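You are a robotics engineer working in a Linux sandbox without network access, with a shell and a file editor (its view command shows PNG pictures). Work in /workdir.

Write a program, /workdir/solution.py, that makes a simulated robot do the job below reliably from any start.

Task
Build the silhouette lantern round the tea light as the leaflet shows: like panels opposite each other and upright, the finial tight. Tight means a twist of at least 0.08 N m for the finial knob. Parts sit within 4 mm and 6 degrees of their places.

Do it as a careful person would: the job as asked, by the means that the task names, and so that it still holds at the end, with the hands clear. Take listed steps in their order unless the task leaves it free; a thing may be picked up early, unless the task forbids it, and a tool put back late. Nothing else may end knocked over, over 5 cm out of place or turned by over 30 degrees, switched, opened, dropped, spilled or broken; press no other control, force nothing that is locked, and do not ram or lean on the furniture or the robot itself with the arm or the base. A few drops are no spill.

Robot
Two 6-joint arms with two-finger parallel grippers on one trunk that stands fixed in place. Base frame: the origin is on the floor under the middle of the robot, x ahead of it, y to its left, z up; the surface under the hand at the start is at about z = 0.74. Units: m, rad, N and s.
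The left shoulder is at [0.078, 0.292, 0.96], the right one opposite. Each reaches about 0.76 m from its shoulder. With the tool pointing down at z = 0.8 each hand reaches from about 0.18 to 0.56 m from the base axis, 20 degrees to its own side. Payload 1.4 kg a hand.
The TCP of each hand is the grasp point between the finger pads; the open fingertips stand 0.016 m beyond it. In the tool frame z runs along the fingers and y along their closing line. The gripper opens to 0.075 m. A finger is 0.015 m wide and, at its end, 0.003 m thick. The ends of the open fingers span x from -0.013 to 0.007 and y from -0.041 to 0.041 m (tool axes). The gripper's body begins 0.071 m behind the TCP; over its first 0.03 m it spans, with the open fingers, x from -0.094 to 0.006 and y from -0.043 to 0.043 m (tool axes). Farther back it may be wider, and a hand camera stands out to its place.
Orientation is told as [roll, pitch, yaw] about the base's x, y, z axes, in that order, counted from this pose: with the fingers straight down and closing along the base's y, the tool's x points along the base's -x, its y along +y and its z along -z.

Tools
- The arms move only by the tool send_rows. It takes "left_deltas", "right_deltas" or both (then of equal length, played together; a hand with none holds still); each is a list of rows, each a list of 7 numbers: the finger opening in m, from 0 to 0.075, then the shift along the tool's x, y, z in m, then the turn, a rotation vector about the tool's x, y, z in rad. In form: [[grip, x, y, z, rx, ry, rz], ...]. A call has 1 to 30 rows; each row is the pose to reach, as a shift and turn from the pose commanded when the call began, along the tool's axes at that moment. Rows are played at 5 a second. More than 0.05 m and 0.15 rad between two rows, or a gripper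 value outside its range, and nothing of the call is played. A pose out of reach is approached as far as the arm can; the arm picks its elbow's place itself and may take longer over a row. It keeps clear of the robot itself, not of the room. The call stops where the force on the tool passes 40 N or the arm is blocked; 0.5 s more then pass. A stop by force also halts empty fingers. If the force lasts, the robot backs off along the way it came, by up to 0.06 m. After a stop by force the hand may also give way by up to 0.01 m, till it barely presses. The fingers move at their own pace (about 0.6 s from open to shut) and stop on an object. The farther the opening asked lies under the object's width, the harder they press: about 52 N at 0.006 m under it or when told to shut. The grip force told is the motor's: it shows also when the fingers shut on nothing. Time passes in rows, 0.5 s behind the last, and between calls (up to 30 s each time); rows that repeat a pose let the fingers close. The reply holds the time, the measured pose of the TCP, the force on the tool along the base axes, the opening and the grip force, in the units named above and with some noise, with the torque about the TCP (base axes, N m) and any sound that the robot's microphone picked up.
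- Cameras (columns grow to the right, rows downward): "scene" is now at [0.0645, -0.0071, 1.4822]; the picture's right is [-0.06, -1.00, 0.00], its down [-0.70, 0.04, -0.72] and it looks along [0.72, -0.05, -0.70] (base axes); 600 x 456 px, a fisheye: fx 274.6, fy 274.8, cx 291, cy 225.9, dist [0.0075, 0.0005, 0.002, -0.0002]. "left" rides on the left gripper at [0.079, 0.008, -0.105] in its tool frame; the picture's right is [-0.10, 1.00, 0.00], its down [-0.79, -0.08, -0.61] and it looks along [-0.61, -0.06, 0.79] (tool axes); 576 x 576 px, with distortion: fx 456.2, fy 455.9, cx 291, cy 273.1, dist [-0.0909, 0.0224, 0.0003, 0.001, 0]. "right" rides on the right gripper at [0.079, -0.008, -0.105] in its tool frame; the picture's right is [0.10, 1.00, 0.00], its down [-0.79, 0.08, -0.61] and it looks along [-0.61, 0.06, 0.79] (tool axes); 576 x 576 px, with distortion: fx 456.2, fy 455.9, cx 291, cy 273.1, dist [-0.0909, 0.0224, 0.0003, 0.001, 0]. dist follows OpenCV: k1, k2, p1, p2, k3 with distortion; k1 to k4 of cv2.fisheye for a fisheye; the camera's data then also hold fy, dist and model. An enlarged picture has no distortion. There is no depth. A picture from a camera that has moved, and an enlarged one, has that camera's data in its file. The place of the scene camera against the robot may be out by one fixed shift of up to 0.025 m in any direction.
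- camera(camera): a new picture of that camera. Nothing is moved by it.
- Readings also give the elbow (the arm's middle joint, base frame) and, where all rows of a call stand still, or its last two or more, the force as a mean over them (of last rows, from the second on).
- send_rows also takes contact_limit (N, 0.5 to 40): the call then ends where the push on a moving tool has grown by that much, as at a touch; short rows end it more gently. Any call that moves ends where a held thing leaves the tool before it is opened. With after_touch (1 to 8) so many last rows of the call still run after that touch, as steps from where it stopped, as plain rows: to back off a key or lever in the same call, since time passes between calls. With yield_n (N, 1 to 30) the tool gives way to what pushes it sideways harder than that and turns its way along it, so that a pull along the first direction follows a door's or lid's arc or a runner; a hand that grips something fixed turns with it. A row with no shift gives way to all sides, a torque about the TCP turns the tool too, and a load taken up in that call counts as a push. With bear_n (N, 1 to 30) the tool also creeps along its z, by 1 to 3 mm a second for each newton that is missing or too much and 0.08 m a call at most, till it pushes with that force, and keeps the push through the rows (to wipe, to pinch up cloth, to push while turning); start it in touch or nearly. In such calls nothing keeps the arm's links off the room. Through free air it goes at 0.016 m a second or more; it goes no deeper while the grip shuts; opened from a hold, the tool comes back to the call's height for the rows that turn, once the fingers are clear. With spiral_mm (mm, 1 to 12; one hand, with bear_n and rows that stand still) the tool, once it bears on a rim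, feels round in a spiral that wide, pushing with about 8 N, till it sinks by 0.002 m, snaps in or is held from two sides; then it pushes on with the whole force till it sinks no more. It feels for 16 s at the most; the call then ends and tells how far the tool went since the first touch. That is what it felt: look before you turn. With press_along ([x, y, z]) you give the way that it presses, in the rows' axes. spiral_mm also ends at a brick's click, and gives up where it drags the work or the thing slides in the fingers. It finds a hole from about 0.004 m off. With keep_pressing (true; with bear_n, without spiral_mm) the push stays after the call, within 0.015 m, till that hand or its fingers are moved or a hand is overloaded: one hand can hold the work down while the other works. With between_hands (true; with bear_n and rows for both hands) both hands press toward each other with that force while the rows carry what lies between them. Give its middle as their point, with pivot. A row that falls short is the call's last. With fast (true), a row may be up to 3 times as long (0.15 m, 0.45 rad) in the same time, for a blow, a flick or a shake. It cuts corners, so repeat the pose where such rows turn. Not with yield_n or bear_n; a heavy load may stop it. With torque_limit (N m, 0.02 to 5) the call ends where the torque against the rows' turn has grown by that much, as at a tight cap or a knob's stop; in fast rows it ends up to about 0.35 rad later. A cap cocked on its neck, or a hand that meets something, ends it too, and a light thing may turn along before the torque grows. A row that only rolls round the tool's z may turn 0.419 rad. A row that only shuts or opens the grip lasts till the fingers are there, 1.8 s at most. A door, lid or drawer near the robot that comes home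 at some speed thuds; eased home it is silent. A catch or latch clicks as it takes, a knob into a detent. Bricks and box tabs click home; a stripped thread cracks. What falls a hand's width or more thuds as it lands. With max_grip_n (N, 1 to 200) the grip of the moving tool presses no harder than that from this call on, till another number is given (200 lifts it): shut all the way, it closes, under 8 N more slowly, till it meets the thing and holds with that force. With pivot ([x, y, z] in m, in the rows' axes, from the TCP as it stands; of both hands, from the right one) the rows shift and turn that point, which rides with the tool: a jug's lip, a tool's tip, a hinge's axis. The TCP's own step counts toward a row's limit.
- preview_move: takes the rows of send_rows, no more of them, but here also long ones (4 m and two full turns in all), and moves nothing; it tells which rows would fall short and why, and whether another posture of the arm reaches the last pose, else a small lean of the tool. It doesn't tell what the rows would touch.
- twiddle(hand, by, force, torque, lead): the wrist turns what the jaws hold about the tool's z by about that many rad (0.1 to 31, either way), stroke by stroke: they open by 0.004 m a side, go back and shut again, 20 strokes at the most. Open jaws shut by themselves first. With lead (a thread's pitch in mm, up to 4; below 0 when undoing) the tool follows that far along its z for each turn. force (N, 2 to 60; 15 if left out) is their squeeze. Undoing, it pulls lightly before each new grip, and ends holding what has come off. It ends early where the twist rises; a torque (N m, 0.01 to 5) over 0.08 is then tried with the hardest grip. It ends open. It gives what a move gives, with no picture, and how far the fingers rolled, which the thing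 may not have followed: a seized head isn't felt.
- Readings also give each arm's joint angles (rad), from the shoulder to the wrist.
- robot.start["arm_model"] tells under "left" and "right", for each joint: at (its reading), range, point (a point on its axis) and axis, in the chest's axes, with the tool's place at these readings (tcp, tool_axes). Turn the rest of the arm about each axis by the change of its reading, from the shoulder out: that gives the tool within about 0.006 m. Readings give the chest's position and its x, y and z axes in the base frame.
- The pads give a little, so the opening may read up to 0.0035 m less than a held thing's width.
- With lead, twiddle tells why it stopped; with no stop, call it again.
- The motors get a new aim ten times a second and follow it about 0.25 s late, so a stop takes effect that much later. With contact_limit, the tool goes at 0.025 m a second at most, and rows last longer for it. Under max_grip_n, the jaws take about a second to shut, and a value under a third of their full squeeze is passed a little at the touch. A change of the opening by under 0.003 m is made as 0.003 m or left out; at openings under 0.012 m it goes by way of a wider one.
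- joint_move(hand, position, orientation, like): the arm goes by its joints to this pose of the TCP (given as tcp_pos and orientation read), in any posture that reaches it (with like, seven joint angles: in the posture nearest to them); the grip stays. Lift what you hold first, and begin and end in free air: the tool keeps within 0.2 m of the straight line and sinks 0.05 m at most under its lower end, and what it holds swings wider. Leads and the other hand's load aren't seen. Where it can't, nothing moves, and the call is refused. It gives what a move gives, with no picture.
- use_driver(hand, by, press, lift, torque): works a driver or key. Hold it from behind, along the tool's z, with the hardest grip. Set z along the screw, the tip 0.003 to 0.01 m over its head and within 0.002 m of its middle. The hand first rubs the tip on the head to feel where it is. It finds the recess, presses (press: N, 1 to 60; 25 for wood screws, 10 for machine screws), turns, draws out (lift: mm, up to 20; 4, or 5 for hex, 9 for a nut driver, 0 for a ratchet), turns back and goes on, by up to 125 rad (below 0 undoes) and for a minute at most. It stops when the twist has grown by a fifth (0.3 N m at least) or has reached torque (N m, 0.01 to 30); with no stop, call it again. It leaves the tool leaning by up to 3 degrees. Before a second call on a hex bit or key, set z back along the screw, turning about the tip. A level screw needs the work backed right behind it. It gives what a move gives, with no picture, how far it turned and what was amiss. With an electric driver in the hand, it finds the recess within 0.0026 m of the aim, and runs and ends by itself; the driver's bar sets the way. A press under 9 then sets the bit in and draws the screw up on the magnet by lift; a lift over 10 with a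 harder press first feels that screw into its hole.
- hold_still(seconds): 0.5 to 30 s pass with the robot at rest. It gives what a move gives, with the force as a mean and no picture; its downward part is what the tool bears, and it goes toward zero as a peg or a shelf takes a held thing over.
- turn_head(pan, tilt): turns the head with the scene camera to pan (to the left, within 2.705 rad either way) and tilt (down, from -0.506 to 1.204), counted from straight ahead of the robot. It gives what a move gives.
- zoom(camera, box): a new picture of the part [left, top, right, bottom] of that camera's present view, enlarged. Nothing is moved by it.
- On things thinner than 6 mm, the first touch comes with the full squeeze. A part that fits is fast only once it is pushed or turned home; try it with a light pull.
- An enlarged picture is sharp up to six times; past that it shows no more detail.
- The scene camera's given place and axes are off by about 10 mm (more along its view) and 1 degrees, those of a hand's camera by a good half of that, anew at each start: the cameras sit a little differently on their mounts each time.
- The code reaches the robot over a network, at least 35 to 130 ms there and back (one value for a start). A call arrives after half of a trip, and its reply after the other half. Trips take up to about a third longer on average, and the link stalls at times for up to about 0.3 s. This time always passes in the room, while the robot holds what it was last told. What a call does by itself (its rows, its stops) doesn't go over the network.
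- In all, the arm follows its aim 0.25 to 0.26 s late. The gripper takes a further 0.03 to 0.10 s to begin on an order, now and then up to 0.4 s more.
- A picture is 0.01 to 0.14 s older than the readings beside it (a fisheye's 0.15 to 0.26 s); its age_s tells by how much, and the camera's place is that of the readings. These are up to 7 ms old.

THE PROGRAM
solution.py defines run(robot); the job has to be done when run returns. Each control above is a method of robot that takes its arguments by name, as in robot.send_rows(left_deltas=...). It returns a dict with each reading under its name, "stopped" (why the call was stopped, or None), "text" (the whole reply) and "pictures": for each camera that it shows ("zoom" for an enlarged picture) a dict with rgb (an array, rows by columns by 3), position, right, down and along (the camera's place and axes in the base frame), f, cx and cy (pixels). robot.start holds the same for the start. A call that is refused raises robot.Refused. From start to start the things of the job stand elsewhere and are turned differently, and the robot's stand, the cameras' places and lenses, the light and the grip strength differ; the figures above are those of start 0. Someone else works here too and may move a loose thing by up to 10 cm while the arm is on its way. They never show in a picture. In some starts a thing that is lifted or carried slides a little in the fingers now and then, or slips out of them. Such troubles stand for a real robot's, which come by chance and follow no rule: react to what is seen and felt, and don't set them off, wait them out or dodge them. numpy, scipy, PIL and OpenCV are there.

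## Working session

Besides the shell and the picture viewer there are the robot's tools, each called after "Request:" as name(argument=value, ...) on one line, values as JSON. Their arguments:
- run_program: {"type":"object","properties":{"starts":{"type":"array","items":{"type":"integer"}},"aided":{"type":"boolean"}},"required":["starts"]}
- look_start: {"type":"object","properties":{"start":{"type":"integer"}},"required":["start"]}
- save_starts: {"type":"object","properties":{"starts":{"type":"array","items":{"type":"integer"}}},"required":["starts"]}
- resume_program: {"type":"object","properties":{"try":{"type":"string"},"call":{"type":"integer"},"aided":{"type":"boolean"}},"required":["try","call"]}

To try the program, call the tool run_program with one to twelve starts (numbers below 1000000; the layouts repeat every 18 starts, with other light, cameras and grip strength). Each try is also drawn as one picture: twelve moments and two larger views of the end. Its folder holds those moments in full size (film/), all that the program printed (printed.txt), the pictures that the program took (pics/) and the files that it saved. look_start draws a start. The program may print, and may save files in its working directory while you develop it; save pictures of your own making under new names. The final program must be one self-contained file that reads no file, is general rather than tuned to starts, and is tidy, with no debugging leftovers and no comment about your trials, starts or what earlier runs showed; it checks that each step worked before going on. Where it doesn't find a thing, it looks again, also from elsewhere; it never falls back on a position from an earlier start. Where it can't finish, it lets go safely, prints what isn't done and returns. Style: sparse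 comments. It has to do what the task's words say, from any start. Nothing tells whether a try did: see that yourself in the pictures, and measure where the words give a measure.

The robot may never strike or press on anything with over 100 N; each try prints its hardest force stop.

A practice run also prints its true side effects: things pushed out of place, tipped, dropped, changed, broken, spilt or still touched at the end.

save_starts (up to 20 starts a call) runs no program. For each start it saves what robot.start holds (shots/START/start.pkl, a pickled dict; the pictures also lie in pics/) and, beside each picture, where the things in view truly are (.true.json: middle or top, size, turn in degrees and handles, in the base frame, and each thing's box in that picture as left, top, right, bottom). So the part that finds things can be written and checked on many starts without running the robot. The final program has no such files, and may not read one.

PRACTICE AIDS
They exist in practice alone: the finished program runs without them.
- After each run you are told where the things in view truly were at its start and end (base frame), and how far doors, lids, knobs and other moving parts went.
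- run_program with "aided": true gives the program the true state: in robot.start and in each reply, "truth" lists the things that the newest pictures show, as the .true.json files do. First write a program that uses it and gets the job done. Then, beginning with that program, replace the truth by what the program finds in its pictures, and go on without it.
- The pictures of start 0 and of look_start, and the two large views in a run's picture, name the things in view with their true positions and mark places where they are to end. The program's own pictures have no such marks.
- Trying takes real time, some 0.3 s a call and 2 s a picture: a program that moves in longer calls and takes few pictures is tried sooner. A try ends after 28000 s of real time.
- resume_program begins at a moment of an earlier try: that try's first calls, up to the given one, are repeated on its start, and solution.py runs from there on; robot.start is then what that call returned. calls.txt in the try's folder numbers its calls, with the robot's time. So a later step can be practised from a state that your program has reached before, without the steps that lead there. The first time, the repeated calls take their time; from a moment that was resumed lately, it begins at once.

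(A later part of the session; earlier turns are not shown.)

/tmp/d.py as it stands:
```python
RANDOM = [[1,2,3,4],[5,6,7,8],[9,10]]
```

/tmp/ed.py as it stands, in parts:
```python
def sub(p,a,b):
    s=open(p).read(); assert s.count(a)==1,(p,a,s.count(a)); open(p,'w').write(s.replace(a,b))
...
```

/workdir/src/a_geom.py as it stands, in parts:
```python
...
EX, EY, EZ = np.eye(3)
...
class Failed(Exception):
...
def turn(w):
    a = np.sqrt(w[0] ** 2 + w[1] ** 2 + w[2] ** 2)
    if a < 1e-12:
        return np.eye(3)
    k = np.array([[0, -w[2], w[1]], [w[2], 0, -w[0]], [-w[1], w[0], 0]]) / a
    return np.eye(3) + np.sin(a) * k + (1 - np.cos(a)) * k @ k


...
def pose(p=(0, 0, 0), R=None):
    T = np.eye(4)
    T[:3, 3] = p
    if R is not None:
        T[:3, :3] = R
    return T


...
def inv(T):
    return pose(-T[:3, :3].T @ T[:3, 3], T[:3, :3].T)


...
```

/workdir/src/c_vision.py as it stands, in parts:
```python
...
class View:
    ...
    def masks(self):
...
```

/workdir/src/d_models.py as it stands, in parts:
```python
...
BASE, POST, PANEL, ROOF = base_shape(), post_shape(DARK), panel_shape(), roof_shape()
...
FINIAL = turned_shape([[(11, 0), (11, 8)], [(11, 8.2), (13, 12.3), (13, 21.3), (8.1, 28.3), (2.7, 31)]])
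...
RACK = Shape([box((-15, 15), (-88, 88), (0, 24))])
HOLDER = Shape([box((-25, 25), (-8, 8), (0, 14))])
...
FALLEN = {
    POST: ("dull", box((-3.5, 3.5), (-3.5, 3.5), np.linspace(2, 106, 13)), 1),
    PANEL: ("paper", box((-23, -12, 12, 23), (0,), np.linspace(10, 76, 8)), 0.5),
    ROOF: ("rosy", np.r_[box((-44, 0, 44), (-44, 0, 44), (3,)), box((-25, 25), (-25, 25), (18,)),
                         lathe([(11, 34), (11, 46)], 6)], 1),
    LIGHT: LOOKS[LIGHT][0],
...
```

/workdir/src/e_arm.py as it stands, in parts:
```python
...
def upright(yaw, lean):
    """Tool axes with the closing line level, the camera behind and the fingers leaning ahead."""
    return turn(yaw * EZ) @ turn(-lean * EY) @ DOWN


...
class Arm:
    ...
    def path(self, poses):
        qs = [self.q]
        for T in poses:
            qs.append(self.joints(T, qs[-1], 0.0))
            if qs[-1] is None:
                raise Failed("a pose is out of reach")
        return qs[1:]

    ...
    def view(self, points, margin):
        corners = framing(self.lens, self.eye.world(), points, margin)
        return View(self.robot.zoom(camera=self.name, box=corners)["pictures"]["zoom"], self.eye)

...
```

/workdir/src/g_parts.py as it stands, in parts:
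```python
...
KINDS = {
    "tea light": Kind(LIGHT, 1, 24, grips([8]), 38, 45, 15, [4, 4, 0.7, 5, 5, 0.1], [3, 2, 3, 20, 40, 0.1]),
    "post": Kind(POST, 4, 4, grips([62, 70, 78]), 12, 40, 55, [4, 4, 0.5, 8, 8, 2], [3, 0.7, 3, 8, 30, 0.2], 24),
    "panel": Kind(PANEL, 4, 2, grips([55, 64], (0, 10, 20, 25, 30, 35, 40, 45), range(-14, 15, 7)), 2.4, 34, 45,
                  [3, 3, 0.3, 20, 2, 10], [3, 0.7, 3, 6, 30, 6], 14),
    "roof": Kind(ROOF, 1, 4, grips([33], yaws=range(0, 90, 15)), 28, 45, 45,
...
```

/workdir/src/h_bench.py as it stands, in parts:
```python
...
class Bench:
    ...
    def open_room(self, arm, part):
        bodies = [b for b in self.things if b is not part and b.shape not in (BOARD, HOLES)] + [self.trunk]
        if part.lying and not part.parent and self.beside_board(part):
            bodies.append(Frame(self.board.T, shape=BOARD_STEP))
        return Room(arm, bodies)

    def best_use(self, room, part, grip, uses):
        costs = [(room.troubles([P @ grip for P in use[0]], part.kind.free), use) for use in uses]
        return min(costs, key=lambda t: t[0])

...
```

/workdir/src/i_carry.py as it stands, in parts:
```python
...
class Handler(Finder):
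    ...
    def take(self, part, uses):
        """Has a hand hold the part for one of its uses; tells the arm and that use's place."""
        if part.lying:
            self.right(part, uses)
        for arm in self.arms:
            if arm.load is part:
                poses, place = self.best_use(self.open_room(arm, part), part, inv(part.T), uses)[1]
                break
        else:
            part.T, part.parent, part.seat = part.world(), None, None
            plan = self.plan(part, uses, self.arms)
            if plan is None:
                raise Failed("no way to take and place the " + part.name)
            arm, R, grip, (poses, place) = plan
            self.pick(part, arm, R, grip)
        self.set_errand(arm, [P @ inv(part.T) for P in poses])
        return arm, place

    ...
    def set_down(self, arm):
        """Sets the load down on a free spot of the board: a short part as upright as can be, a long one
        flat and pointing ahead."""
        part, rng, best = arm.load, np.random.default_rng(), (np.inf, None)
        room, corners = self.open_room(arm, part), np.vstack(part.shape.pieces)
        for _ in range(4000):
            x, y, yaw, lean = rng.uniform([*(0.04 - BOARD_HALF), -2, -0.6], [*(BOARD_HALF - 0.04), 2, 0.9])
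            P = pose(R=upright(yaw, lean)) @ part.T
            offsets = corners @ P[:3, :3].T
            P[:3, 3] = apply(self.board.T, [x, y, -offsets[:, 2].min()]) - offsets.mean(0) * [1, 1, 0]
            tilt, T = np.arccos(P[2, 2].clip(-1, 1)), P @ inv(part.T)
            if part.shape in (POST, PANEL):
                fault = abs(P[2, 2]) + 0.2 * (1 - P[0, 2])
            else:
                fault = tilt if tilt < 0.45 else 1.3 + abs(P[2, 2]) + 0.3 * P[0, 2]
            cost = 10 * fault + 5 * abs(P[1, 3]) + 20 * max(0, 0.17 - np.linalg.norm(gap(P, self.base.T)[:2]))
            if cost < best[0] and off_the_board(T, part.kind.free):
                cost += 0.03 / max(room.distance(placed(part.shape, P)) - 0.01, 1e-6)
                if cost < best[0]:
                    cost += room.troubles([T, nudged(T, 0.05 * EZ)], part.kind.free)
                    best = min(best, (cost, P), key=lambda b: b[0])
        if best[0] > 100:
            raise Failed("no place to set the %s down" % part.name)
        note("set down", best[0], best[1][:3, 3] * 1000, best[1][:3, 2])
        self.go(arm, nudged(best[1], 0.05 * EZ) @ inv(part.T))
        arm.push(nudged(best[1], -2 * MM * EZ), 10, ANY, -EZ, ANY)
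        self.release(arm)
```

```bash
cd /workdir; cat src/h_tumble.py; cat dev/t31.py
```

```text
# ---------------------------------------------------------------- finding parts that have fallen

def colour_odds(view, shape, known):
    """Where a shape's colour shows; in doubt where a known body may hide it. The base is as dull as a lit post."""
    tall, shown = [b for b in known if b.shape not in (BASE, RACK, HOLDER)], view.masks[FALLEN[shape][0]]
    if shape is POST:
        plinth = covered(view, [Frame(b.T, shape=PLINTH) for b in known if b.shape is BASE])
        shown = shown & (view.masks["black"] | ~plinth)
    shown = np.maximum(shown, 0.3 * covered(view, known))
    return np.where(ndi.binary_dilation(covered(view, tall), iterations=3), 0.2, shown)


def tumble(views, shape, known, spots, guess=None):
    """The pose, of any tilt, at which a shape shows best near these spots of the first view, and its merit.
    Many poses, the guess among them, improve at random, and the worst give way to the best. Each is a turn,
    a centre, and by how much the first and the last view disagree."""
    corners, rng = np.vstack(shape.pieces), np.random.default_rng()
    middle, size = (corners.min(0) + corners.max(0)) / 2, np.ptp(corners, axis=0)
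    slim, look = shape in (POST, PANEL), FALLEN[shape]
    ways = [view.eye.world()[:3, 3] - spots.mean(0) for view in views]
    masks, apart = [colour_odds(view, shape, known) for view in views], np.cross(unit(ways[0]), unit(ways[-1])) / 2
    E = outline(corners, GREENER * shape.black, step=5 * MM) if shape in (FINIAL, POST) else shape.edges[::2]

    def rated(R, x, soft):
        poses = np.tile(np.eye(4), (len(x), 1, 1))
        poses[:, :3, :3], poses[:, :3, 3] = R, x[:, :3] - R @ middle
        height = (corners @ R[:, 2].T).min(0) + poses[:, 2, 3] - TABLE_TOP
        odds = np.minimum(height, 0) / 0.01 - (x[:, 2] - BOARD_TOP) / 0.25 - (x[:, 3] / 0.025) ** 2
        merit, edges = np.exp(odds + 0.08 * R[:, 2, 2] ** 3), []
        for view, mask, way, side in zip(views, masks, ways, (1, -1)):
            shifted = poses.copy()
            shifted[:, :3, 3] += side * x[:, 3:] * apart
            share = colour_share(view, mask, look, look[1] @ R.transpose(0, 2, 1) + shifted[:, None, :3, 3])
            facing = np.minimum(np.linalg.norm(unit(way) @ R * size.min() / size, axis=1) + 0.15, 1) if slim else 1
            merit *= ((0.1 + share) * facing) ** (1 / len(views))
            blur = round(soft * MM * view.f / np.linalg.norm(way) + 0.2)
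            edges.append(outline_scores(view, E, shifted, blur) if soft else 1)
        return R, x, poses, merit * np.mean(edges, 0)

    count = 30000
    centres = spots[rng.integers(len(spots), size=count)]
    rays = views[0].eye.world()[:3, 3] - centres
    centres += rays / rays[:, 2:] * (rng.random((count, 1)) ** 2 * 0.14 - 0.015)
    centres += rng.normal(size=(count, 3)) * size.max() / 6
    R = Rotation.from_quat(rng.normal(size=(count, 4)) * np.where(rng.random((count, 1)) < 0.2, [0.1, 0.1, 1, 1], 1))
    R, x, poses, merit = rated(R.as_matrix(), np.c_[centres, np.zeros(count)], 0)
    for soft, count in ((0, 600), (2.5, 300), (2.5, 100), (1.3, 40), (0.6, 15)):
        keep = np.repeat(np.argsort(-merit)[:count], 600 // count)
        R, x = R[keep], x[keep]
        if guess is not None and count > 100:
            R[-60:], x[-60:] = guess[:3, :3], [*apply(guess, middle), 0]
        R, x, poses, merit = rated(R, x, soft)
        for _ in range(15):
            step = rng.normal(size=(600, 7)) * 10 ** rng.uniform(-1.2, 0, (600, 1)) * (rng.random((600, 7)) < 0.6)
            new = rated(R @ Rotation.from_rotvec(0.3 * step[:, 4:]).as_matrix(), x + 0.007 * step[:, :4], soft)
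            better = new[3] > merit
            for old, value in zip((R, x, poses, merit), new):
                old[better] = value[better]
    return poses[merit.argmax()], merit.max()


def search_fallen(view, body, area, known):
    """Like search, for a part that may lie in any way."""
    trunk = [Frame(pose([0.07, y, 0]), shape=TRUNK) for y in (-0.12, 0.12)]
    known = known + trunk + [Frame(area[1] @ pose(-8 * MM * EX), shape=LEAFLET)]
    uv = np.argwhere(ndi.binary_opening(colour_odds(view, body.shape, known) > 0.5, iterations=3))[:, ::-1]
    spots = ground(view, uv, BOARD_TOP + 0.01)
    spots = spots[within(area, spots)]
    if len(spots) < 40:
        return False
    body.T, merit = tumble([view], body.shape, known, spots)
    note("tumbled", body.name, merit, corners_of(body).mean(0) * 1000, body.T[2, 2])
    return merit > 0.2


def tenon_sign(views, post, bodies):
    """How plainly the post's grooves end where its foot is taken to be; middling if that is hidden."""
    signs = []
    for view in views:
        side = unit(np.cross(apply(inv(post.world()), view.eye.world()[:3, 3]), EZ))
        strips = np.linspace(-5, 5, 21)[:, None, None] * side + np.r_[5:15, 26:36][:, None] * EZ
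        points = apply(post.world(), strips * MM)
        if in_sight(view, points.reshape(-1, 3), post, bodies).all():
            tones = view.colours(view.pixels(points)).mean(-1)
            change = tones[:, 10:].mean(1) - tones[:, :10].mean(1)
            signs.append(np.abs(change - np.median(change)).mean() / np.median(tones))
    return min(signs, default=0.045)


def settle(views, part, bodies):
    """Decides what a part's outline leaves open: which end is its top, its figure, and its turn about its axis."""
    if part.shape in (POST, PANEL):
        ends, signs = [part.T, part.T @ pose(part.height * EZ, turn(np.pi * EY))], []
        for part.T in ends:
            signs.append(figure_of(views, part, bodies) if part.shape is PANEL
                         else (tenon_sign(views, part, bodies), None))
        note("ends", signs)
        best = max((0, 1), key=lambda k: ends[k][2, 2] if abs(part.T[2, 2]) > 0.95 else signs[k][0])
        part.T, part.figure = ends[best], signs[best][1]
    part.lying = part.T[2, 2] < (0.2 if part.shape is ROOF else 0.7)
    if part.lying and part.shape is not ROOF:
        up = part.T[2, :2] * [part.shape is not PANEL, 1]
        part.T = part.T @ pose(R=turn(np.arctan2(-up[0], up[1]) * EZ))


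class Finder(Surveyor):
    def two_views(self, part):
        """Close pictures of a part from two sides."""
        point, views, ways = corners_of(part).mean(0), [], []
        points = point + (corners_of(part) - point)[::1 + len(corners_of(part)) // 16] * 1.2 + 3 * MM * EZ
        places = [(self.unseen(arm, q, points, part), unit(point - apply(arm.tool(q), arm.eye.T[:3, 3])), arm, q)
                  for arm in self.arms for q in self.lookouts(arm, point, (0.23, 0.36))]
        for _ in range(min(5, len(places))):
            places.sort(key=lambda p: p[0] + abs(p[1][2] + 0.85) + 3 * sum(max(0, p[1] @ way - 0.75) for way in ways))
            _, way, arm, q = places.pop(0)
            with suppress(Failed):
                if not arm.load:
                    arm.set_grip(OPEN)
                self.go(arm, arm.tool(q))
                views.append(arm.view(point + box((-60, 60), (-60, 60), (-10, 20)), 0.015))
                self.locate(arm, views[-1], self.base, 0.005)
                views[-1].eye = Frame(arm.eye.world())
                ways.append(way)
            if len(views) == 2:
                break
        return views

    def examine(self, part, known, again=True):
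        """Finds how a part stands or lies; says whether it shows well. What shows only fairly is looked at again."""
        views, guess, found = self.two_views(part), part.T, []
        if len(views) < 2:
            return False
        tumbled = tumble(views, part.shape, known, corners_of(part).mean(0, keepdims=True), guess)[0]
        eyes = [view.eye.T for view in views]
        for part.T, bonus in ((guess, 0.06 * part.stands), (tumbled, 0)):
            for view, T in zip(views, eyes):
                view.eye.T = T
            free = {view.eye: [2, 2, 0.5, 3, 3, 5] for view in views}
            free[part] = KINDS[part.name].slack if bonus else [3, 3, 3, 50, 50, 50]
            support = self.measure(views, free, 0.007 if bonus else 0.002)
            x, y, z = apply(inv(self.base.T), corners_of(part).mean(0) + self.way_to_rest(part, views))
            buried = max(abs(x), abs(y)) < 0.056 and z < 0
            found.append((0 if buried else support + bonus, part.T, bonus > 0, [view.eye.T for view in views]))
        support, part.T, part.stands, eyes = max(found, key=lambda f: f[0])
        note("examined", part.name, [round(f[0], 2) for f in found], gap(self.base.T, part.T)[:3] * 1000, part.T[2, 2])
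        if support < (0.75 if again else 0.55):
            if again and support > 0.35 and self.examine(part, known, False):
                return True
            part.T = guess
            return False
        for view, T in zip(views, eyes):
            view.eye.T = T
        settle(views, part, known)
        if not part.stands:
            part.T = nudged(part.T, self.way_to_rest(part, views))
        part.doubtful = False
        return True

    def way_to_rest(self, part, views):
        """The shift along the line of sight that lays a part on the board or table, unless it is well above them."""
        P = corners_of(part)
        on_board = (np.abs(apply(inv(self.board.T), P)[:, :2]) < BOARD_HALF).all(1)
        height = (P[:, 2] - np.where(on_board, BOARD_TOP, TABLE_TOP)).min()
        sight = sum(unit(view.eye.T[:3, 3] - P.mean(0)) for view in views)
        return -height * (height < 0.012) * sight / sight[2]

    def sweep(self):
        """Pictures of the whole board: from the head, and then piece by piece from the hands."""
        yield self.overview()
        for x, y in ((0.1, 0.22), (0.1, -0.22), (0.13, 0), (-0.1, 0.2), (-0.1, -0.2)):
            arm, point = self.arms[y < 0], apply(self.board.T, [x, y, 0])
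            patch = point + box((-80, 0, 80), (-80, 0, 80), (20,))
            for q in sorted(self.lookouts(arm, point, (0.25, 0.4)), key=lambda q: self.unseen(arm, q, patch))[:1]:
                self.go(arm, arm.tool(q))
                view = arm.view(patch, 0.05)
                view.eye = Frame(arm.eye.world())
                yield view

    def gather(self, name):
        """Makes sure of all the parts of a kind: examines those in doubt and looks for those that are missing."""
        decoys = []

        def complete():
            for part in self.parts(name):
                others = [b for b in self.things if b in self.known() and b is not part]
                if part.doubtful and not self.examine(part, others):
                    self.things.remove(part)
                    decoys.append(part)
            return len(self.parts(name)) == KINDS[name].count

        if complete():
            return
        for view in self.sweep():
            known = self.known()
            for find in (search, search_fallen, search_fallen):
                part = Part(name, np.eye(4), stands=find is search, doubtful=True)
                if find(view, part, self.area, known + decoys + self.parts(name)):
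                    self.things.append(part)
                    if complete():
                        return
        self.things += [part for part in decoys if part.stands][:KINDS[name].count - len(self.parts(name))]

    def loose(self, name, figure):
        """The parts of a kind that are yet to be fitted."""
        self.gather(name)
        found = [p for p in self.parts(name) if not p.fitted and p.figure == figure]
        if not found:
            raise Failed("the %s isn't to be seen" % name)
        return found
from dev.off import *
np.set_printoptions(precision=3,suppress=True,linewidth=160)
r=Run('053_start168')
for cp in ('r437','r502'):
    job=r.load(r.states[cp][1]); arm=job.arms[1]; p=arm.load
    print(arm.q,'lee',arm.leeway(arm.q),'inhand',twist_of(inv(p.T))); 
    for poses,slot in panel_uses(job.base.T,EY):
        print([ (lambda q: q is not None and round(arm.leeway(q),2))(arm.joints(P@inv(p.T),margin=-.3)) for P in poses])
    q=arm.joints(panel_pose(min(panel_uses(job.base.T,EY),key=lambda u:np.linalg.norm(gap(u[1],p.world())))[1],-36,0,78)@inv(p.T),arm.q,-1); print('lower',q,arm.low,arm.high)
```

```bash
cd /workdir; cat src/f_room.py; cat dev/ed.py dev/resume.py dev/fresh.py dev/t14.py
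```

```text
# ---------------------------------------------------------------- keeping clear

def placed(shape, T):
    R = T[:3, :3]
    return [(apply(T, points), np.c_[planes[:, :3] @ R.T, planes[:, 3] - planes[:, :3] @ R.T @ T[:3, 3]])
            for points, planes in zip(shape.pieces, shape.planes)]


@lru_cache(None)
def beam(length):
    return Shape([box((-34, length + 34), (-36, 36), (-34, 34))])


def limbs(arm, q):
    """Upper arm, forearm and the two parts of the wrist."""
    _, axes, points = arm.links(q + arm.errors[:6])
    points, pieces = points + arm.errors[6:9], []
    wrist = points[4] + axes[4] * ((points[5] - points[4]) @ axes[4])
    for a, b in ((points[1], points[2]), (points[2], points[3]), (points[3], wrist), (wrist, points[4])):
        x = unit(b - a)
        pieces += placed(beam(round(np.linalg.norm(b - a) / MM)), pose(a, np.c_[x, axes[1], np.cross(x, axes[1])]))
    return pieces


def berth(arm, q, gripper):
    """The room left before the robot itself stops the gripper, short of its trunk and of the arm's shoulder."""
    P = apply(arm.forward(q), np.vstack(gripper.pieces))
    trunk = np.hypot(*np.maximum(P - TRUNK.pieces[0].max(0), 0).T[::2])
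    return min(trunk.min() - 0.045, np.hypot(*(P[:32] - arm.points[0]).T[:2]).min() - 0.09)


def off_the_board(T, opening):
    """Whether all of a gripper at this pose but its fingertips keeps off the board."""
    P = np.vstack(gripper_shape(round(opening / MM)).pieces)
    return apply(T, P[P[:, 2] < -0.02])[:, 2].min() > BOARD_TOP + 3 * MM


class Room:
    """What one arm has to keep clear of. The other arm counts as somewhat thicker than it is drawn here."""

    def __init__(self, arm, bodies, other=None):
        self.arm, self.known = arm, {}
        self.pieces = [p for b in bodies if arm.hand not in b.chain() for p in placed(b.shape, b.world())]
        self.swell = np.zeros(len(self.pieces))
        if other:
            self.add_arm(other, other.q)

    def add_arm(self, other, q):
        T = other.tool(q)
        pieces = placed(other.hand.shape, T) + limbs(other, q)
        pieces += placed(other.load.shape, T @ other.load.T) if other.load else []
        self.pieces, self.swell = self.pieces + pieces, np.r_[self.swell, np.full(len(pieces), 0.03)]

    @cached_property
    def bounds(self):
        return np.array([p.min(0) for p, _ in self.pieces]), np.array([p.max(0) for p, _ in self.pieces])

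    def distance(self, pieces, enough=0.05):
        least, (low, high) = enough, self.bounds
        for points, planes in pieces:
            apart = np.maximum(low - points.max(0), points.min(0) - high).max(1)
            for k in np.flatnonzero(apart - self.swell < least):
                corners, faces = self.pieces[k]
                least = min(least, max(apart[k], ((points @ faces[:, :3].T).min(0) + faces[:, 3]).max(),
                                       ((corners @ planes[:, :3].T).min(0) + planes[:, 3]).max()) - self.swell[k])
        return least

    def clearance(self, q, opening=None):
        """The least distance of the arm from the rest: as it is, or without a load at this opening."""
        arm, T = self.arm, self.arm.tool(q)
        shape = arm.hand.shape if opening is None else gripper_shape(round(opening / MM))
        pieces = placed(shape, T) + limbs(arm, q)
        if arm.load and opening is None:
            pieces += placed(arm.load.shape, T @ arm.load.T)
        return min(self.distance(pieces), berth(arm, q, shape))

    def trouble(self, T, opening):
        """How awkward a pose of the hand is; inf where it can't be taken."""
        key = (T.round(4) + 0.0).tobytes(), opening
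            q = self.arm.joints(T, margin=0.04)
            clearance = -1 if q is None else self.clearance(q, opening)
            self.known[key] = np.inf if clearance < 1.5 * MM else (
                3 * max(0, 1 - clearance / 0.012) ** 2 + 3 * max(0, 1 - self.arm.leeway(q) / 0.25) ** 2
                + 10 * max(0, 0.95 - q[2]) ** 2)

    def troubles(self, poses, opening):
        total = 0
        for T in poses:
            total += self.trouble(T, opening) if total < np.inf else 0
        return total

    def steps(self, a, b):
        n = int(np.abs((b - a) * [0.5, 0.5, 0.4, 0.3, 0.3, 0.15]).max() / 0.014) + 1
        return np.linspace(a, b, n + 1)[1:]

    def route(self, start, goal, margin=0.025):
        """Joint positions to pass on a clear way, or None."""
        arm = self.arm
        ends = [(arm.tool(q), self.clearance(q)) for q in (start, goal)]

        def clear(a, b):
            for q in self.steps(a, b)[::-1]:
                T = arm.tool(q)
                need = min(c - MM + 0.2 * np.linalg.norm(gap(T, E) * LEVER) for E, c in ends)
                if self.clearance(q) < min(need, margin):
                    return False
            return True

        if clear(start, goal):
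            return [goal]
        rng, nodes = np.random.default_rng(1), [start, goal]
        for k in range(40):
            T = ends[k % 2][0] if k < 16 else arm.tool(start + rng.random() * (goal - start))
            size = 0.3 + k / 30
            back = unit((arm.points[0] - T[:3, 3]) * [1, 1, 0])
            shift = EZ * rng.uniform(0.04, 0.16) + back * rng.uniform(0, 0.08) + rng.normal(size=3) * 0.03
            q = arm.joints(nudged(T, np.r_[shift, np.cross(EZ, back) * rng.uniform(0, 0.3)] * size))
            if q is not None and self.clearance(q) > margin:
                nodes.append(q)
        cost = np.array([[np.linalg.norm((a - b) * [1, 1, 1, 0.6, 0.6, 0.3]) + 0.15 for a in nodes] for b in nodes])
        tried = set()
        while True:
            total, before = dijkstra(cost, indices=0, return_predecessors=True)
            if np.isinf(total[1]):
                return None
            way = [1]
            while way[0]:
                way.insert(0, before[way[0]])
            for a, b in zip(way, way[1:]):
                if (a, b) not in tried and not clear(nodes[a], nodes[b]):
                    cost[a, b] = cost[b, a] = 0
                    break
                tried.add((a, b))
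            else:
                return [nodes[k] for k in way[1:]]
def sub(p,a,b):
    s=open(p).read(); assert s.count(a)==1,(p,a,s.count(a)); open(p,'w').write(s.replace(a,b))
def cut(p,a,b,new):
    s=open(p).read(); i=s.index(a); j=s.index(b,i) if b else len(s); open(p,'w').write(s[:i]+new+s[j:])
import sys,pickle,glob,base64,zlib,os
d=sorted(glob.glob('/workdir/runs/'+sys.argv[1]+'*'))[-1]
S=pickle.load(open(d+'/log.pkl','rb'))['states']
if len(sys.argv)<4: print({k:v[0] for k,v in S.items()}); sys.exit()
open('/tmp/state.py','w').write('STATE = %r\n'%base64.b64encode(zlib.compress(pickle.dumps(S[sys.argv[2]]))))
os.system('/workdir/build.sh /tmp/state.py '+' '.join(sys.argv[3:])); print(os.path.basename(d),'call',S[sys.argv[2]][0])

_restore = restore
def restore(robot):
    job = _restore(robot); a, b = job.arms; a.twin, b.twin = b, a
    for s in job.steps: s.failures = 0
    job.recover(); return job
from dev.off import *
import re, multiprocessing as mp
np.set_printoptions(precision=1,suppress=True,linewidth=200)
def cases(pat):
    r=Run(pat)
    return [(pat,int(m[1])-2,m[2]) for l in open(r.dir+'/notes.txt') for m in [re.search(r" f(\d+) examined (%s.*)"%os.environ.get("KIND",""),l)] if m]
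RUNS={}
def one(c):
    pat,i,old=c; r=RUNS.setdefault(pat,None) or Run(pat); RUNS[pat]=r
    views,bodies,reach,k=r.load(r.fits[i]); part=k['pairs'][0][1]
    job=Finder.__new__(Finder); job.things=[b for b in bodies if b.shape is not TRUNK and not getattr(b.shape,'made',None)]
    job.base=next(b for b in bodies if b.shape is BASE); job.bodies=lambda: bodies
    job.board=next(b for b in r.load(r.states['0'][1]).things if b.shape is BOARD)
    for v in views: v.eye.spread=None
    part.spread=None
    job.two_views=lambda p: views
    out=[]; globals()['note']=lambda *w: out.append(w)
    import dev.off as o; o.note=lambda *w: out.append(w)
    ok=job.examine(part,[b for b in job.things if b in job.known() and b is not part])
    w=[x for x in out if x[0]=='examined'][0]
    return '%s f%d %s %s mid %s axis %s | old %s'%(pat[-2:],i,ok,w[2],(corners_of(part).mean(0)-job.base.T[:3,3])*1000,part.T[:3,2]*10,re.sub(r'np.float64| +',' ',old)[:34])
if __name__=='__main__':
    C=[c for p in sys.argv[2:] for c in cases(p)]; C=C[eval('np.s_[%s]'%sys.argv[1])]
    with mp.Pool(2) as P:
        for s in P.imap(one,C): print(s,flush=True)
```

```bash
cd /workdir; cat src/h_survey.py
```

```text
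# ---------------------------------------------------------------- finding the kit with the scene camera

def panorama(robot, f=1250.0):
    """One sharp pinhole picture of the work area, put together from enlarged parts."""
    lens = robot.camera(camera="scene")["pictures"]["scene"]
    eye = told_pose(lens)
    P = apply(inv(eye), box((150, 720), (-540, 540), (750,)))
    low, high = (P[:, :2] / P[:, 2:]).min(0), (P[:, :2] / P[:, 2:]).max(0)
    rgb = np.zeros((*((high - low) * f).astype(int)[::-1], 3), np.uint8)
    for rows in np.array_split(np.arange(rgb.shape[0]), 2):
        for columns in np.array_split(np.arange(rgb.shape[1]), 4):
            xy = np.stack(np.meshgrid(columns, rows), -1) / f + low
            rim = xy[::len(rows) // 2 - 1, ::len(columns) // 2 - 1].reshape(-1, 2)
            corners = framing(lens, eye, apply(eye, np.c_[rim, np.ones(len(rim))]), 0.008)
            tile = robot.zoom(camera="scene", box=corners)["pictures"]["zoom"]
            at = [xy[..., 1] * tile["f"] + tile["cy"], xy[..., 0] * tile["f"] + tile["cx"]]
            for k in range(3):
                rgb[rows[:, None], columns, k] = ndi.map_coordinates(tile["rgb"][..., k], at, order=1, mode="nearest")
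    return dict(tile, rgb=rgb, f=f, cx=-low[0] * f, cy=-low[1] * f)


def rim_of(mask):
    """Pixels on the outline of the mask's largest patch."""
    labels, count = ndi.label(ndi.binary_opening(mask, iterations=2))
    if count == 0:
        return np.zeros((0, 2))
    patch = ndi.binary_fill_holes(labels == 1 + np.bincount(labels.ravel())[1:].argmax())
    return np.argwhere(patch & ~ndi.binary_erosion(patch))[:, ::-1].astype(float)


def ground(view, uv, height):
    origin, rays = view.eye.world()[:3, 3], view.rays(uv)
    return origin + rays * (height - origin[2]) / rays[..., 2:]


def find_board(view, doubt):
    """The board's pose. The view's camera is set right, within this doubt (m, rad), so that the board lies level."""
    rim, told = rim_of(view.masks["green"])[::8], view.eye.T
    if len(rim) < 100:
        return None
    rim = rim[(np.c_[rim, np.ones(len(rim))] @ ConvexHull(rim).equations.T).max(1) > -6]
    spots = ground(view, rim, BOARD_TOP)
    axes = min((turn(a * EZ) for a in span(np.pi / 2, DEG)), key=lambda R: np.ptp(spots @ R[:, 0]))
    guess = pose(axes @ np.mean(np.percentile(spots @ axes, [2, 98], axis=0), 0), axes)

    def board(x):
        return guess @ pose([x[6], x[7], 0], turn(x[8] * EZ))

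    def misses(x):
        view.eye.T = nudged(told, x[:6] * doubt)
        beyond = (np.abs(apply(inv(board(x)), ground(view, rim, BOARD_TOP))[:, :2]) - BOARD_HALF).max(1)
        return np.r_[beyond / MM, x[:6]]

    x = np.zeros(9)
    for scale in (3, 1):
        x = least_squares(misses, x, loss="cauchy", f_scale=scale, x_scale=[1] * 6 + [0.01] * 3).x
    return board(x) if (np.abs(misses(x)) < 2).mean() > 0.7 else None


def find_leaflet(view, board):
    """The leaflet stands behind the board: a slab that leans back from its white front edge."""
    white = view.masks["white"].copy()
    uv = np.argwhere(white)
    P = apply(inv(board), ground(view, uv[:, ::-1], TABLE_TOP))
    white[tuple(uv[(P[:, 0] < BOARD_HALF[0]) | (np.abs(P[:, 1]) > BOARD_HALF[1] + 0.05)].T)] = False
    rim = ground(view, rim_of(ndi.binary_closing(white, iterations=3)), TABLE_TOP)
    if len(rim) < 300:
        return None
    hull = rim[ConvexHull(rim[:, :2]).vertices]
    a, b = max(zip(hull, np.roll(hull, -1, 0)), key=lambda edge: edge[0][1] - edge[1][1])
    R = turn(np.arctan2(b[0] - a[0], a[1] - b[1]) * EZ)
    along = (rim - a) @ R[:, 1]
    return Frame(pose(a + R[:, 1] * (along.min() + along.max()) / 2, R @ turn(15 * DEG * EY)), shape=LEAFLET)


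def covered(view, bodies):
    mask = Image.new("1", tuple(view.size))
    for body in bodies:
        for piece in body.shape.pieces:
            P = apply(body.world(), piece)
            uv = view.pixels(P[apply(inv(view.eye.world()), P)[:, 2] > 0.02])
            if len(uv) > 2:
                ImageDraw.Draw(mask).polygon([tuple(p) for p in uv[ConvexHull(uv, qhull_options="QJ").vertices]], 1)
    return np.array(mask)


def colour_share(view, mask, look, points):
    uv = view.pixels(points)
    at = np.clip(uv.astype(int), 0, view.size - 1)
    return np.minimum((mask[at[..., 1], at[..., 0]] * view.holds(uv, 0)).mean(-1) / look[2], 1)


def within(area, spots):
    """Which spots lie on or round the board, and before the leaflet."""
    on, behind = (apply(inv(T), spots) for T in area)
    near = (np.abs(on[..., :2]) < BOARD_HALF + 0.12).all(-1)
    return near & ((behind[..., 0] < -0.01) | (np.abs(behind[..., 1]) > 0.24))


def likely_poses(view, masks, looks, rest, area, count=10):
    """Where on and round the board the colours suit a thing that rests in this way."""
    xs, ys = (span(half + 0.11, 0.004) for half in BOARD_HALF)
    spots = apply(area[0], np.stack(np.meshgrid(xs, ys, [0], indexing="ij"), -1)[:, :, 0])
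    yaws, shares, found = np.arange(0, max(rest.period, 1e-6), 3 * rest.step), [], []
    for yaw in yaws:
        share = within(area, spots)
        for look in looks:
            points = spots[:, :, None] + apply(rest.T, look[1]) @ turn(yaw * EZ).T
            share = share * colour_share(view, masks[look[0]], look, points)
        shares.append(ndi.gaussian_filter(share, 0.7))
    shares = np.array(shares)
    while len(found) < count and shares.max() > 0.35:
        k, i, j = np.unravel_index(shares.argmax(), shares.shape)
        found.append(pose(spots[i, j], turn(yaws[k] * EZ)))
        shares[max(k - 1, 0):k + 2, np.linalg.norm(spots - spots[i, j], axis=-1) < 0.014] = 0
    return found


def in_sight(view, points, body, bodies):
    origin = view.eye.world()[:3, 3]
    free = [ray_hits(origin, points, b, 2 * MM) > 1 for b in bodies if body not in b.chain()]
    return np.all(free + [view.holds(view.pixels(points))], 0)


def likeness(view, body, bodies):
    """How well a body that has just been fitted shows in colours and edges, from 0 to 1."""
    look = LOOKS[body.shape][0]
    points = apply(body.world(), look[1])
    shown = in_sight(view, points, body, bodies)
    share = colour_share(view, view.masks[look[0]], look, points[shown]) if shown.mean() > 0.25 else 0
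    hits, seen = body.shares.get(view, (0, 0))
    return share ** 0.5 * (seek([view], body, bodies, body.world()[None], 1.2)[1] * seen + hits) / (2 * seen + 24)


def search(view, body, area, known):
    """Moves the body to where it shows best among the known bodies; says whether that is well enough."""
    explained, best = covered(view, [b for b in known if body not in b.chain()]), (0.43, body.T, False)
    masks = {name: np.where(explained, 0.2 + 0.1 * mask, mask) for name, mask in view.masks.items()}
    shifts = grid(span(0.009, 0.0015), span(0.009, 0.0015), [0], [0], [0], [0])
    for rest in RESTS[body.shape]:
        bodies = known + [body] + [Frame(np.eye(4), parent=body, shape=stand) for stand in [rest.stand] if stand]
        for spot in likely_poses(view, masks, LOOKS[body.shape], rest, area):
            trials = []
            for yaw in span(min(4 * rest.step, rest.period / 2), rest.step):
                body.T = spot @ pose(R=turn(yaw * EZ)) @ rest.T
                trials.append(seek([view], body, bodies, shifts @ body.T, 1.2))
            body.T, body.spread = max(trials, key=lambda t: t[1])[0], rest.spread * MM
            fit([view], bodies, 0.002, [(view, body)])
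            body.spread = None
            best = max(best, (likeness(view, body, bodies), body.T, True), key=lambda t: t[0])
    note("found", getattr(body, "name", "base"), best[0], best[1][:3, 3] * 1000)
    _, body.T, found = best
    return found


def figure_of(views, panel, bodies):
    """How well the better of the figures matches a panel's pattern of paper and metal, and its name."""
    cells, scores = box(range(-24, 25, 2), (0,), range(16, 78, 2)), dict.fromkeys(FIGURES, 0)
    for view in views:
        shown = cells[in_sight(view, apply(panel.world(), cells), panel, bodies)]
        if len(shown) > 100:
            blue = view.colours(view.pixels(apply(panel.world(), shown)))[:, 2]
            x, _, z = np.rint(np.abs(shown) / MM).astype(int).T
            for name, corners in FIGURES.items():
                paper = Image.new("L", (30, 86), 1)
                ImageDraw.Draw(paper).polygon(corners, 0)
                paper = np.array(paper)[z, x]
                scores[name] += ((paper - paper.mean()) * (blue - blue.mean())).sum() / (blue.std() + 0.01)
    return max((score, name) for name, score in scores.items())


class Surveyor(Bench):
    @property
    def area(self):
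        return self.board.T, self.leaflet.T

    def parts(self, name):
        return [b for b in self.things if isinstance(b, Part) and b.name == name]

    def overview(self):
        for arm in self.arms:
            try:
                self.travel(arm, arm.wide)
            except Failed:
                self.travel(arm.twin, arm.twin.wide)
                arm.rise(0.03)
                self.travel(arm, arm.wide)
            arm.jump(arm.wide)
        return View(panorama(self.robot), self.head)

    def find_more(self, view, name):
        while len(self.parts(name)) < KINDS[name].count:
            part = Part(name, np.eye(4))
            if not search(view, part, self.area, self.known()):
                break
            part.figure = figure_of([view], part, self.known())[1] if name == "panel" else None
            self.things.append(part)

    def first_survey(self):
        """Sets up the world from the scene camera: the board, the leaflet, the base and the parts in their stands."""
        for arm in self.arms:
            arm.jump(arm.wide)
        self.base = Frame(np.eye(4), shape=BASE)
        for pan, tilt in ((0, 1.1), (0, 1.0), (0.25, 1.1), (-0.25, 1.1)):
            self.robot.turn_head(pan=pan, tilt=tilt)
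            view = View(panorama(self.robot))
            board = find_board(view, 0.015)
            if board is not None:
                self.head, self.board, self.leaflet = view.eye, Frame(board, shape=BOARD), find_leaflet(view, board)
                if self.leaflet and search(view, self.base, self.area, self.known()):
                    break
        else:
            raise Failed("the board, the leaflet or the base isn't to be seen")
        self.base.T = squared(self.base.T, np.eye(4), 4)
        self.things = [self.base, Frame(np.eye(4), parent=self.base, shape=HOLES), self.board, self.leaflet]
        note("base", twist_of(self.base.T) * 1000, "leaflet", gap(self.base.T, self.leaflet.T) * 1000)
        for name in ("roof", "post", "panel"):
            self.find_more(view, name)
        for panel in self.parts("panel"):
            holder = pose(panel.T[:3, 3], level_axes(panel.T))
            self.things.append(Frame(inv(board) @ holder, parent=self.board, shape=HOLDER))
        feet = np.array([post.T[:3, 3] for post in self.parts("post")])
        if len(feet) > 1:
            along = np.linalg.svd(feet - feet.mean(0))[2][0]
            rack = pose(feet.mean(0), turn(np.arctan2(-along[0], along[1]) * EZ))
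            self.things.append(Frame(inv(board) @ rack, parent=self.board, shape=RACK))
        self.find_parts(view)

    def find_parts(self, view):
        for name in ("roof", "post", "panel", "tea light", "finial"):
            self.find_more(view, name)
        for post, rack in product(self.parts("post"), [b.world() for b in self.things if b.shape is RACK]):
            if post.parent is None and abs(apply(inv(rack), post.T[:3, 3])[0]) < 0.006:
                post.T = pose(post.T[:3, 3], rack[:3, :3])

    def survey(self):
        """Finds the board, the base and the standing parts anew. Those that weren't there before are in doubt."""
        view, before = self.overview(), self.base.T
        board = find_board(view, 0)
        if board is not None and np.abs(gap(self.board.T, board) * [1, 1, 0, 0, 0, 0.25]).max() > 5 * MM:
            note("board moved", gap(self.board.T, board) * 1000)
            self.base.T, self.board.T = board @ inv(self.board.T) @ self.base.T, board
        old = [b for b in self.things if isinstance(b, Part) and not b.parent]
        self.things = [b for b in self.things if b not in old]
        search(view, self.base, self.area, [b for b in self.known() if b is not self.base])
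        self.base.T = squared(self.base.T, before, 4)
        note("base moved", gap(before, self.base.T) * 1000)
        if np.abs(gap(before, self.base.T) * [1, 1, 0, 0, 0, 0.05]).max() < 2 * MM:
            self.base.T = before
        self.find_parts(view)
        for part in self.things:
            if isinstance(part, Part) and not part.parent:
                part.doubtful = not any(p.name == part.name and p.stands and not p.doubtful
                                        and np.linalg.norm(gap(p.T, part.T)[:3]) < 0.008 for p in old)
```

```bash
cd /workdir; python3 - <<'E'
import sys; sys.path.insert(0,'dev')
from ed import *
p='src/i_carry.py'
sub(p,'''                poses, place = self.best_use(self.open_room(arm, part), part, inv(part.T), uses)[1]
                break
''','''                cost, (poses, place) = self.best_use(self.open_room(arm, part), part, inv(part.T), uses)
                if cost < np.inf:
                    break
                self.set_down(arm)
                raise Failed("the %s has slid too far in the fingers" % part.name)
''')
sub(p,'''        flat and pointing ahead."""
        part, rng, best = arm.load, np.random.default_rng(), (np.inf, None)
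        room, corners = self.open_room(arm, part), np.vstack(part.shape.pieces)
''','''        flat and pointing ahead; a panel that is held by its faces, aslant."""
        part, rng, best = arm.load, np.random.default_rng(), (np.inf, None)
        room, corners = self.open_room(arm, part), np.vstack(part.shape.pieces)
        slant = 0.5 * (part.kind is KINDS["panel"])
''')
sub(p,'''            P = pose(R=upright(yaw, lean)) @ part.T
''','''            P = pose(R=upright(yaw, lean) @ turn(rng.choice([-slant, slant]) * EX)) @ part.T
''')
E
echo "STOP = 9" > /tmp/d.py; cat dev/main.py; python3 dev/resume.py 053_start168 r437 dev/fresh.py /tmp/d.py dev/main.py; cp runs/053_start168/notes.txt /tmp/n168.txt; grep -n "TROUBLE" /tmp/n168.txt | head
```

```text
_attempt = Job.attempt
def _logged_attempt(s, *a):
    key = '%d' % (s.steps.index(a[0]))
    while key in STATES: key += '+'
    checkpoint(key, s); return _attempt(s, *a)
Job.attempt = _logged_attempt
_recover = Job.recover
def _logged_recover(s):
    STATES['r%d' % s.robot.n] = (s.robot.n, dumps(s)); return _recover(s)
Job.recover = _logged_recover
_panorama = panorama
def panorama(robot):
    p = _panorama(robot); Image.fromarray(p['rgb']).save('pano%d.png' % robot.n); p['call'] = 'pano%d' % robot.n; return p
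def dev_main(robot):
    if 'STATE' in globals():
        job = restore(robot)
    else:
        job = Job(robot); job.prepare()
    try:
        job.build(); note('DONE', robot.t)
    except Stop:
        note('STOP')
    except Failed as e:
        note('GIVE UP', str(e))
    job.leave()
class Stop(Exception): pass
_build_attempt = Job.attempt
def _stopping_attempt(s, *a):
    if s.steps.index(a[0]) >= globals().get('STOP', 99): raise Stop()
    return _build_attempt(s, *a)
Job.attempt = _stopping_attempt
2738 solution.py
053_start168 call 437
107: 437 f268 TROUBLE a pose is out of reach
124: 502 f314 TROUBLE a pose is out of reach
137: 545 f336 TROUBLE a pose is out of reach
148: 579 f353 TROUBLE a pose is out of reach
218: 869 f578 TROUBLE the panel isn't to be seen
225: 883 f578 TROUBLE the panel isn't to be seen
232: 894 f578 TROUBLE the panel isn't to be seen
239: 905 f578 TROUBLE the panel isn't to be seen
246: 916 f578 TROUBLE the panel isn't to be seen
253: 927 f578 TROUBLE the panel isn't to be seen
```

```bash
cd /workdir; export OMP_NUM_THREADS=1 PYTHONPATH=/workdir; cat dev/off.py; grep -n "FALLEN" -A8 src/d_models.py | head -40; grep "examined\|tumbled\|TROUBLE" runs/053_start141/notes.txt | cut -c1-160 | head -30
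```

```text
import glob, sys, json, os
sys.path.insert(0, '/workdir')
for _f in sorted(glob.glob('/workdir/src/*.py')) + ['/workdir/dev/harness.py']: exec(compile(open(_f).read(), _f, 'exec'))
from mont import mont
from builtins import print
class Run:
    def __init__(s, pat):
        s.dir = sorted(glob.glob('/workdir/runs/' + pat + '*'))[-1]
        s.__dict__.update(pickle.load(open(s.dir + '/log.pkl', 'rb')))
        s.pics = [(json.load(open(f)), f[:-5] + '.png') for f in sorted(glob.glob(s.dir + '/pics/*zoom.json'), key=lambda f: int(os.path.basename(f).split('_')[0]))]
        metas = [e[2]['pictures']['zoom'] for e in s.log if e[0] == 'zoom']
        s.file = {m['call']: p[1] for m, p in zip(metas[::-1], s.pics[::-1])}; s.meta = {m['call']: m for m in metas}
    def picture(s, call, m=None): return dict(m or s.meta[call], rgb=np.array(Image.open(s.file.get(call) or '%s/%s.png' % (s.dir, call)).convert('RGB')))
    def load(s, b):
        cache = {}
        def loader(m, eye):
            if (m['call'], id(eye)) not in cache: cache[m['call'], id(eye)] = View(s.picture(m['call'], m), eye)
            return cache[m['call'], id(eye)]
        Up.loader = loader; return loads(b)
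    def refit(s, i, **o):
        views, bodies, reach, k = s.load(s.fits[i]); m = _fit(views, bodies, reach, **k)
        return views, bodies, m
    def show(s, idx, out='/tmp/a.png', cols=3, size=None, **o):
        ims = []
        for i in idx:
            views, bodies, m = s.refit(i); ims += [overlay(v, m, **o) for v in views]
            print(i, [v.meta['call'] for v in views], [(sname(b), round(b.support, 2)) for b in bodies if b.shares])
        mont(ims, out, cols, size)
def job_at(r, call):
    k = max((v[0], n) for n, v in r.states.items() if v[0] <= call)[1]; job = r.load(r.states[k][1]); n0 = r.states[k][0]
    off = len(r.log) - 1 - int([l for l in open(r.dir + '/notes.txt') if l.startswith('calls')][0].split()[1])
    for e in r.log[n0 + off:call + off + 1]:
        if 'left_tcp_pos' in e[2]:
            for a in job.arms: a.note(e[2])
    return job
rawfit = _fit
def note(*w): pass
120:FALLEN = {
121-    POST: ("dull", box((-3.5, 3.5), (-3.5, 3.5), np.linspace(2, 106, 13)), 1),
122-    PANEL: ("paper", box((-23, -12, 12, 23), (0,), np.linspace(10, 76, 8)), 0.5),
123-    ROOF: ("rosy", np.r_[box((-44, 0, 44), (-44, 0, 44), (3,)), box((-25, 25), (-25, 25), (18,)),
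124-                         lathe([(11, 34), (11, 46)], 6)], 1),
125-    LIGHT: LOOKS[LIGHT][0],
126-    FINIAL: ("brass", lathe([(9, 2), (11, 12), (11, 21), (4, 28)], 8), 0.9),
127-}
128-# The right half of each panel's figure.
 208 f93 TROUBLE the post has slipped out of the fingers
 235 f98 examined post [np.float64(0.9), np.float64(0.92)] [ 57.3 132.6 -28.7] 1.0
 362 f167 TROUBLE the panel has slipped out of the fingers
 390 f167 tumbled panel 0.51 [ 503.3 -316.4  750.5] -0.15
 396 f173 examined panel [np.float64(0.35), np.float64(0.42)] [  76.  -251.6  -10. ] -0.14
 402 f179 examined panel [np.float64(0.42), np.float64(0.92)] [  73.2 -253.8   -0.3] -0.39
 575 f295 TROUBLE the finial has slipped out of the fingers
 599 f299 examined finial [np.float64(0.39), np.float64(0.43)] [ 50.8 101.5 -24.6] 0.91
 605 f303 examined finial [np.float64(0.43), np.float64(0.41)] [ 50.8 101.7 -24. ] 0.91
 618 f303 tumbled finial 0.41 [437.4 220.2 754. ] 0.2
 624 f309 examined finial [np.float64(0.37), np.float64(0.23)] [ 64.1 265.9 -24.3] 0.19
 630 f315 examined finial [np.float64(0.36), np.float64(0.22)] [ 63.3 265.6 -24. ] 0.2
 630 f315 tumbled finial 0.36 [443.2 173.6 759.5] 0.85
 636 f320 examined finial [np.float64(0.47), np.float64(0.26)] [ 69.  232.8 -31.7] 0.85
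 642 f325 examined finial [np.float64(0.48), np.float64(0.26)] [ 69.2 234.5 -32.8] 0.84
 644 f335 tumbled finial 0.25 [438.1 113.1 760.5] 0.34
 650 f340 examined finial [np.float64(0.31), np.float64(0.36)] [ 53.3 174.6 -35.3] 1.0
 656 f346 examined finial [np.float64(0.45), np.float64(0.27)] [ 53.3 173.2 -35.2] 1.0
 656 f346 tumbled finial 0.21 [534.3 -36.7 757.4] 1.0
 664 f352 examined finial [np.float64(0.04), np.float64(0.26)] [203.7 -13.2 -26.4] 0.87
 666 f362 tumbled finial 0.41 [ 462.8 -299.6  759.5] 0.84
 672 f368 examined finial [np.float64(0.27), np.float64(0.36)] [  85.8 -242.5  -22.8] 0.89
 678 f374 examined finial [np.float64(0.33), np.float64(0.3)] [  85.5 -242.7  -22.7] 0.91
 678 f374 tumbled finial 0.4 [ 372.9 -212.5  763.8] 0.86
 684 f379 examined finial [np.float64(0.2), np.float64(0.23)] [  -2.4 -139.3  -32.7] 0.97
 686 f382 tumbled finial 0.31 [ 460.8 -157.   763.4] -0.1
 692 f387 examined finial [np.float64(0.05), np.float64(0.28)] [  83.4 -133.6  -14. ] 0.81
 692 f387 tumbled finial 0.22 [430.9  41.6 757.6] 0.13
 699 f391 examined finial [np.float64(0.28), np.float64(0.44)] [ 52.8 102.3 -24.9] 0.87
 705 f395 examined finial [np.float64(0.37), np.float64(0.4)] [ 53.5 104.2 -24.2] 0.77
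```

```bash
cd /workdir; export OMP_NUM_THREADS=1 PYTHONPATH=/workdir; python3 - <<'E'
import sys; sys.path.insert(0,'dev')
from ed import *
p='src/h_tumble.py'
sub(p,'''    """Where a shape's colour shows; in doubt where a known body may hide it. The base is as dull as a lit post."""
    tall, shown = [b for b in known if b.shape not in (BASE, RACK, HOLDER)], view.masks[FALLEN[shape][0]]
''','''    """Where a shape's colour shows; in doubt where a known body may hide it. The base is as dull as a lit post,
    and the stands are as yellow as the finial."""
    low = (BASE,) if shape is FINIAL else (BASE, RACK, HOLDER)
    tall, shown = [b for b in known if b.shape not in low], view.masks[FALLEN[shape][0]]
''')
E
KIND=finial nohup python3 dev/t14.py :4 053_start141 > /tmp/t14.out 2>&1 &
```

```text
(no output)
```

Request:
resume_program(try="053_start168", call=437)

```text
start 168: the program ran to its end; ended at 1145 s after 228 calls; force stops 0; side effects: none; picture: runs/054_start168/film.png
truly, at the start (base frame, m): battery tea light middle [0.369, 0.085, 0.766], turned -98.0 degrees; corner post middle [0.527, 0.298, 0.803], turned -90.0 degrees; corner post middle [0.527, 0.253, 0.803], turned -90.0 degrees; corner post middle [0.527, 0.208, 0.803], turned -90.0 degrees; corner post middle [0.527, 0.163, 0.803], turned -90.0 degrees; fir tree panel middle [0.555, -0.12, 0.792], turned -90.0 degrees; butterfly panel middle [0.555, -0.22, 0.792], turned -90.0 degrees; fir tree panel middle [0.465, -0.22, 0.792], turned -90.0 degrees; butterfly panel middle [0.465, -0.12, 0.792], turned -90.0 degrees; lantern roof middle [0.38, -0.116, 0.776], turned -52.0 degrees; finial knob middle [0.384, 0.289, 0.764], turned 16.0 degrees; pendant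 box middle [0.472, -0.66, 0.749], turned -86.0 degrees
truly, at the end (base frame, m): corner post middle [0.507, -0.005, 0.809], turned 0.0 degrees; corner post middle [0.507, 0.066, 0.809], turned 90.0 degrees; corner post middle [0.435, -0.006, 0.809], turned 180.0 degrees; corner post middle [0.435, 0.066, 0.809], turned 90.0 degrees; fir tree panel middle [0.507, 0.03, 0.818], turned -89.0 degrees; butterfly panel middle [0.471, 0.067, 0.818], turned 180.0 degrees; fir tree panel middle [0.435, 0.031, 0.818], turned -91.0 degrees; butterfly panel middle [0.471, -0.005, 0.818], turned -180.0 degrees; lantern roof middle [0.38, -0.116, 0.776], turned -52.0 degrees; finial knob middle [0.384, 0.289, 0.764], turned 16.0 degrees; pendant box middle [0.472, -0.66, 0.749], turned -86.0 degrees
 663 f156 STOP
```

```bash
cd /workdir; cat /tmp/t14.out; grep "TROUBLE\|set down\|examined\|tumbled\|meeting\|confirm" runs/054_start168/notes.txt | cut -c1-160
```

```text
41 f297 False [np.float64(0.39), np.float64(0.39)] mid [ 53.3  93.5 -10.5] axis [-0. -0. 10.] | old finial [ (0.39),  (0.43)] [ 50.8 1
41 f301 False [np.float64(0.43), np.float64(0.45)] mid [ 52.5  95.2 -10.4] axis [ 1.1 -4.1  9.1] | old finial [ (0.43),  (0.41)] [ 50.8 1
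41 f307 False [np.float64(0.37), np.float64(0.23)] mid [ 56.  279.5 -21.1] axis [-5.3  8.2  2. ] | old finial [ (0.37),  (0.23)] [ 64.1 2
41 f313 False [np.float64(0.36), np.float64(0.31)] mid [ 56.5 279.2 -21.3] axis [-4.9  8.5  1.9] | old finial [ (0.36),  (0.22)] [ 63.3 2
 452 f0 set down 8.75 [365.9  99.3 776.1] [ 0.05 -0.91  0.41]
 458 f0 TROUBLE the panel has slid too far in the fingers
 482 f0 tumbled panel 0.84 [372.1  41.1 754.9] 0.0715
 491 f4 examined panel [np.float64(0.44), np.float64(0.89)] [-130.7   54.   -19. ] 0.18
 499 f6 meeting 3.66 [[ 0.6 -0.5 -0.6]
 604 f100 confirm panel 0.79 [ -0.    0.1   0.2   9.1 -11.6   8. ]
 663 f156 confirm panel 0.96 [0.  0.6 0.4 8.  1.1 4.7]
```

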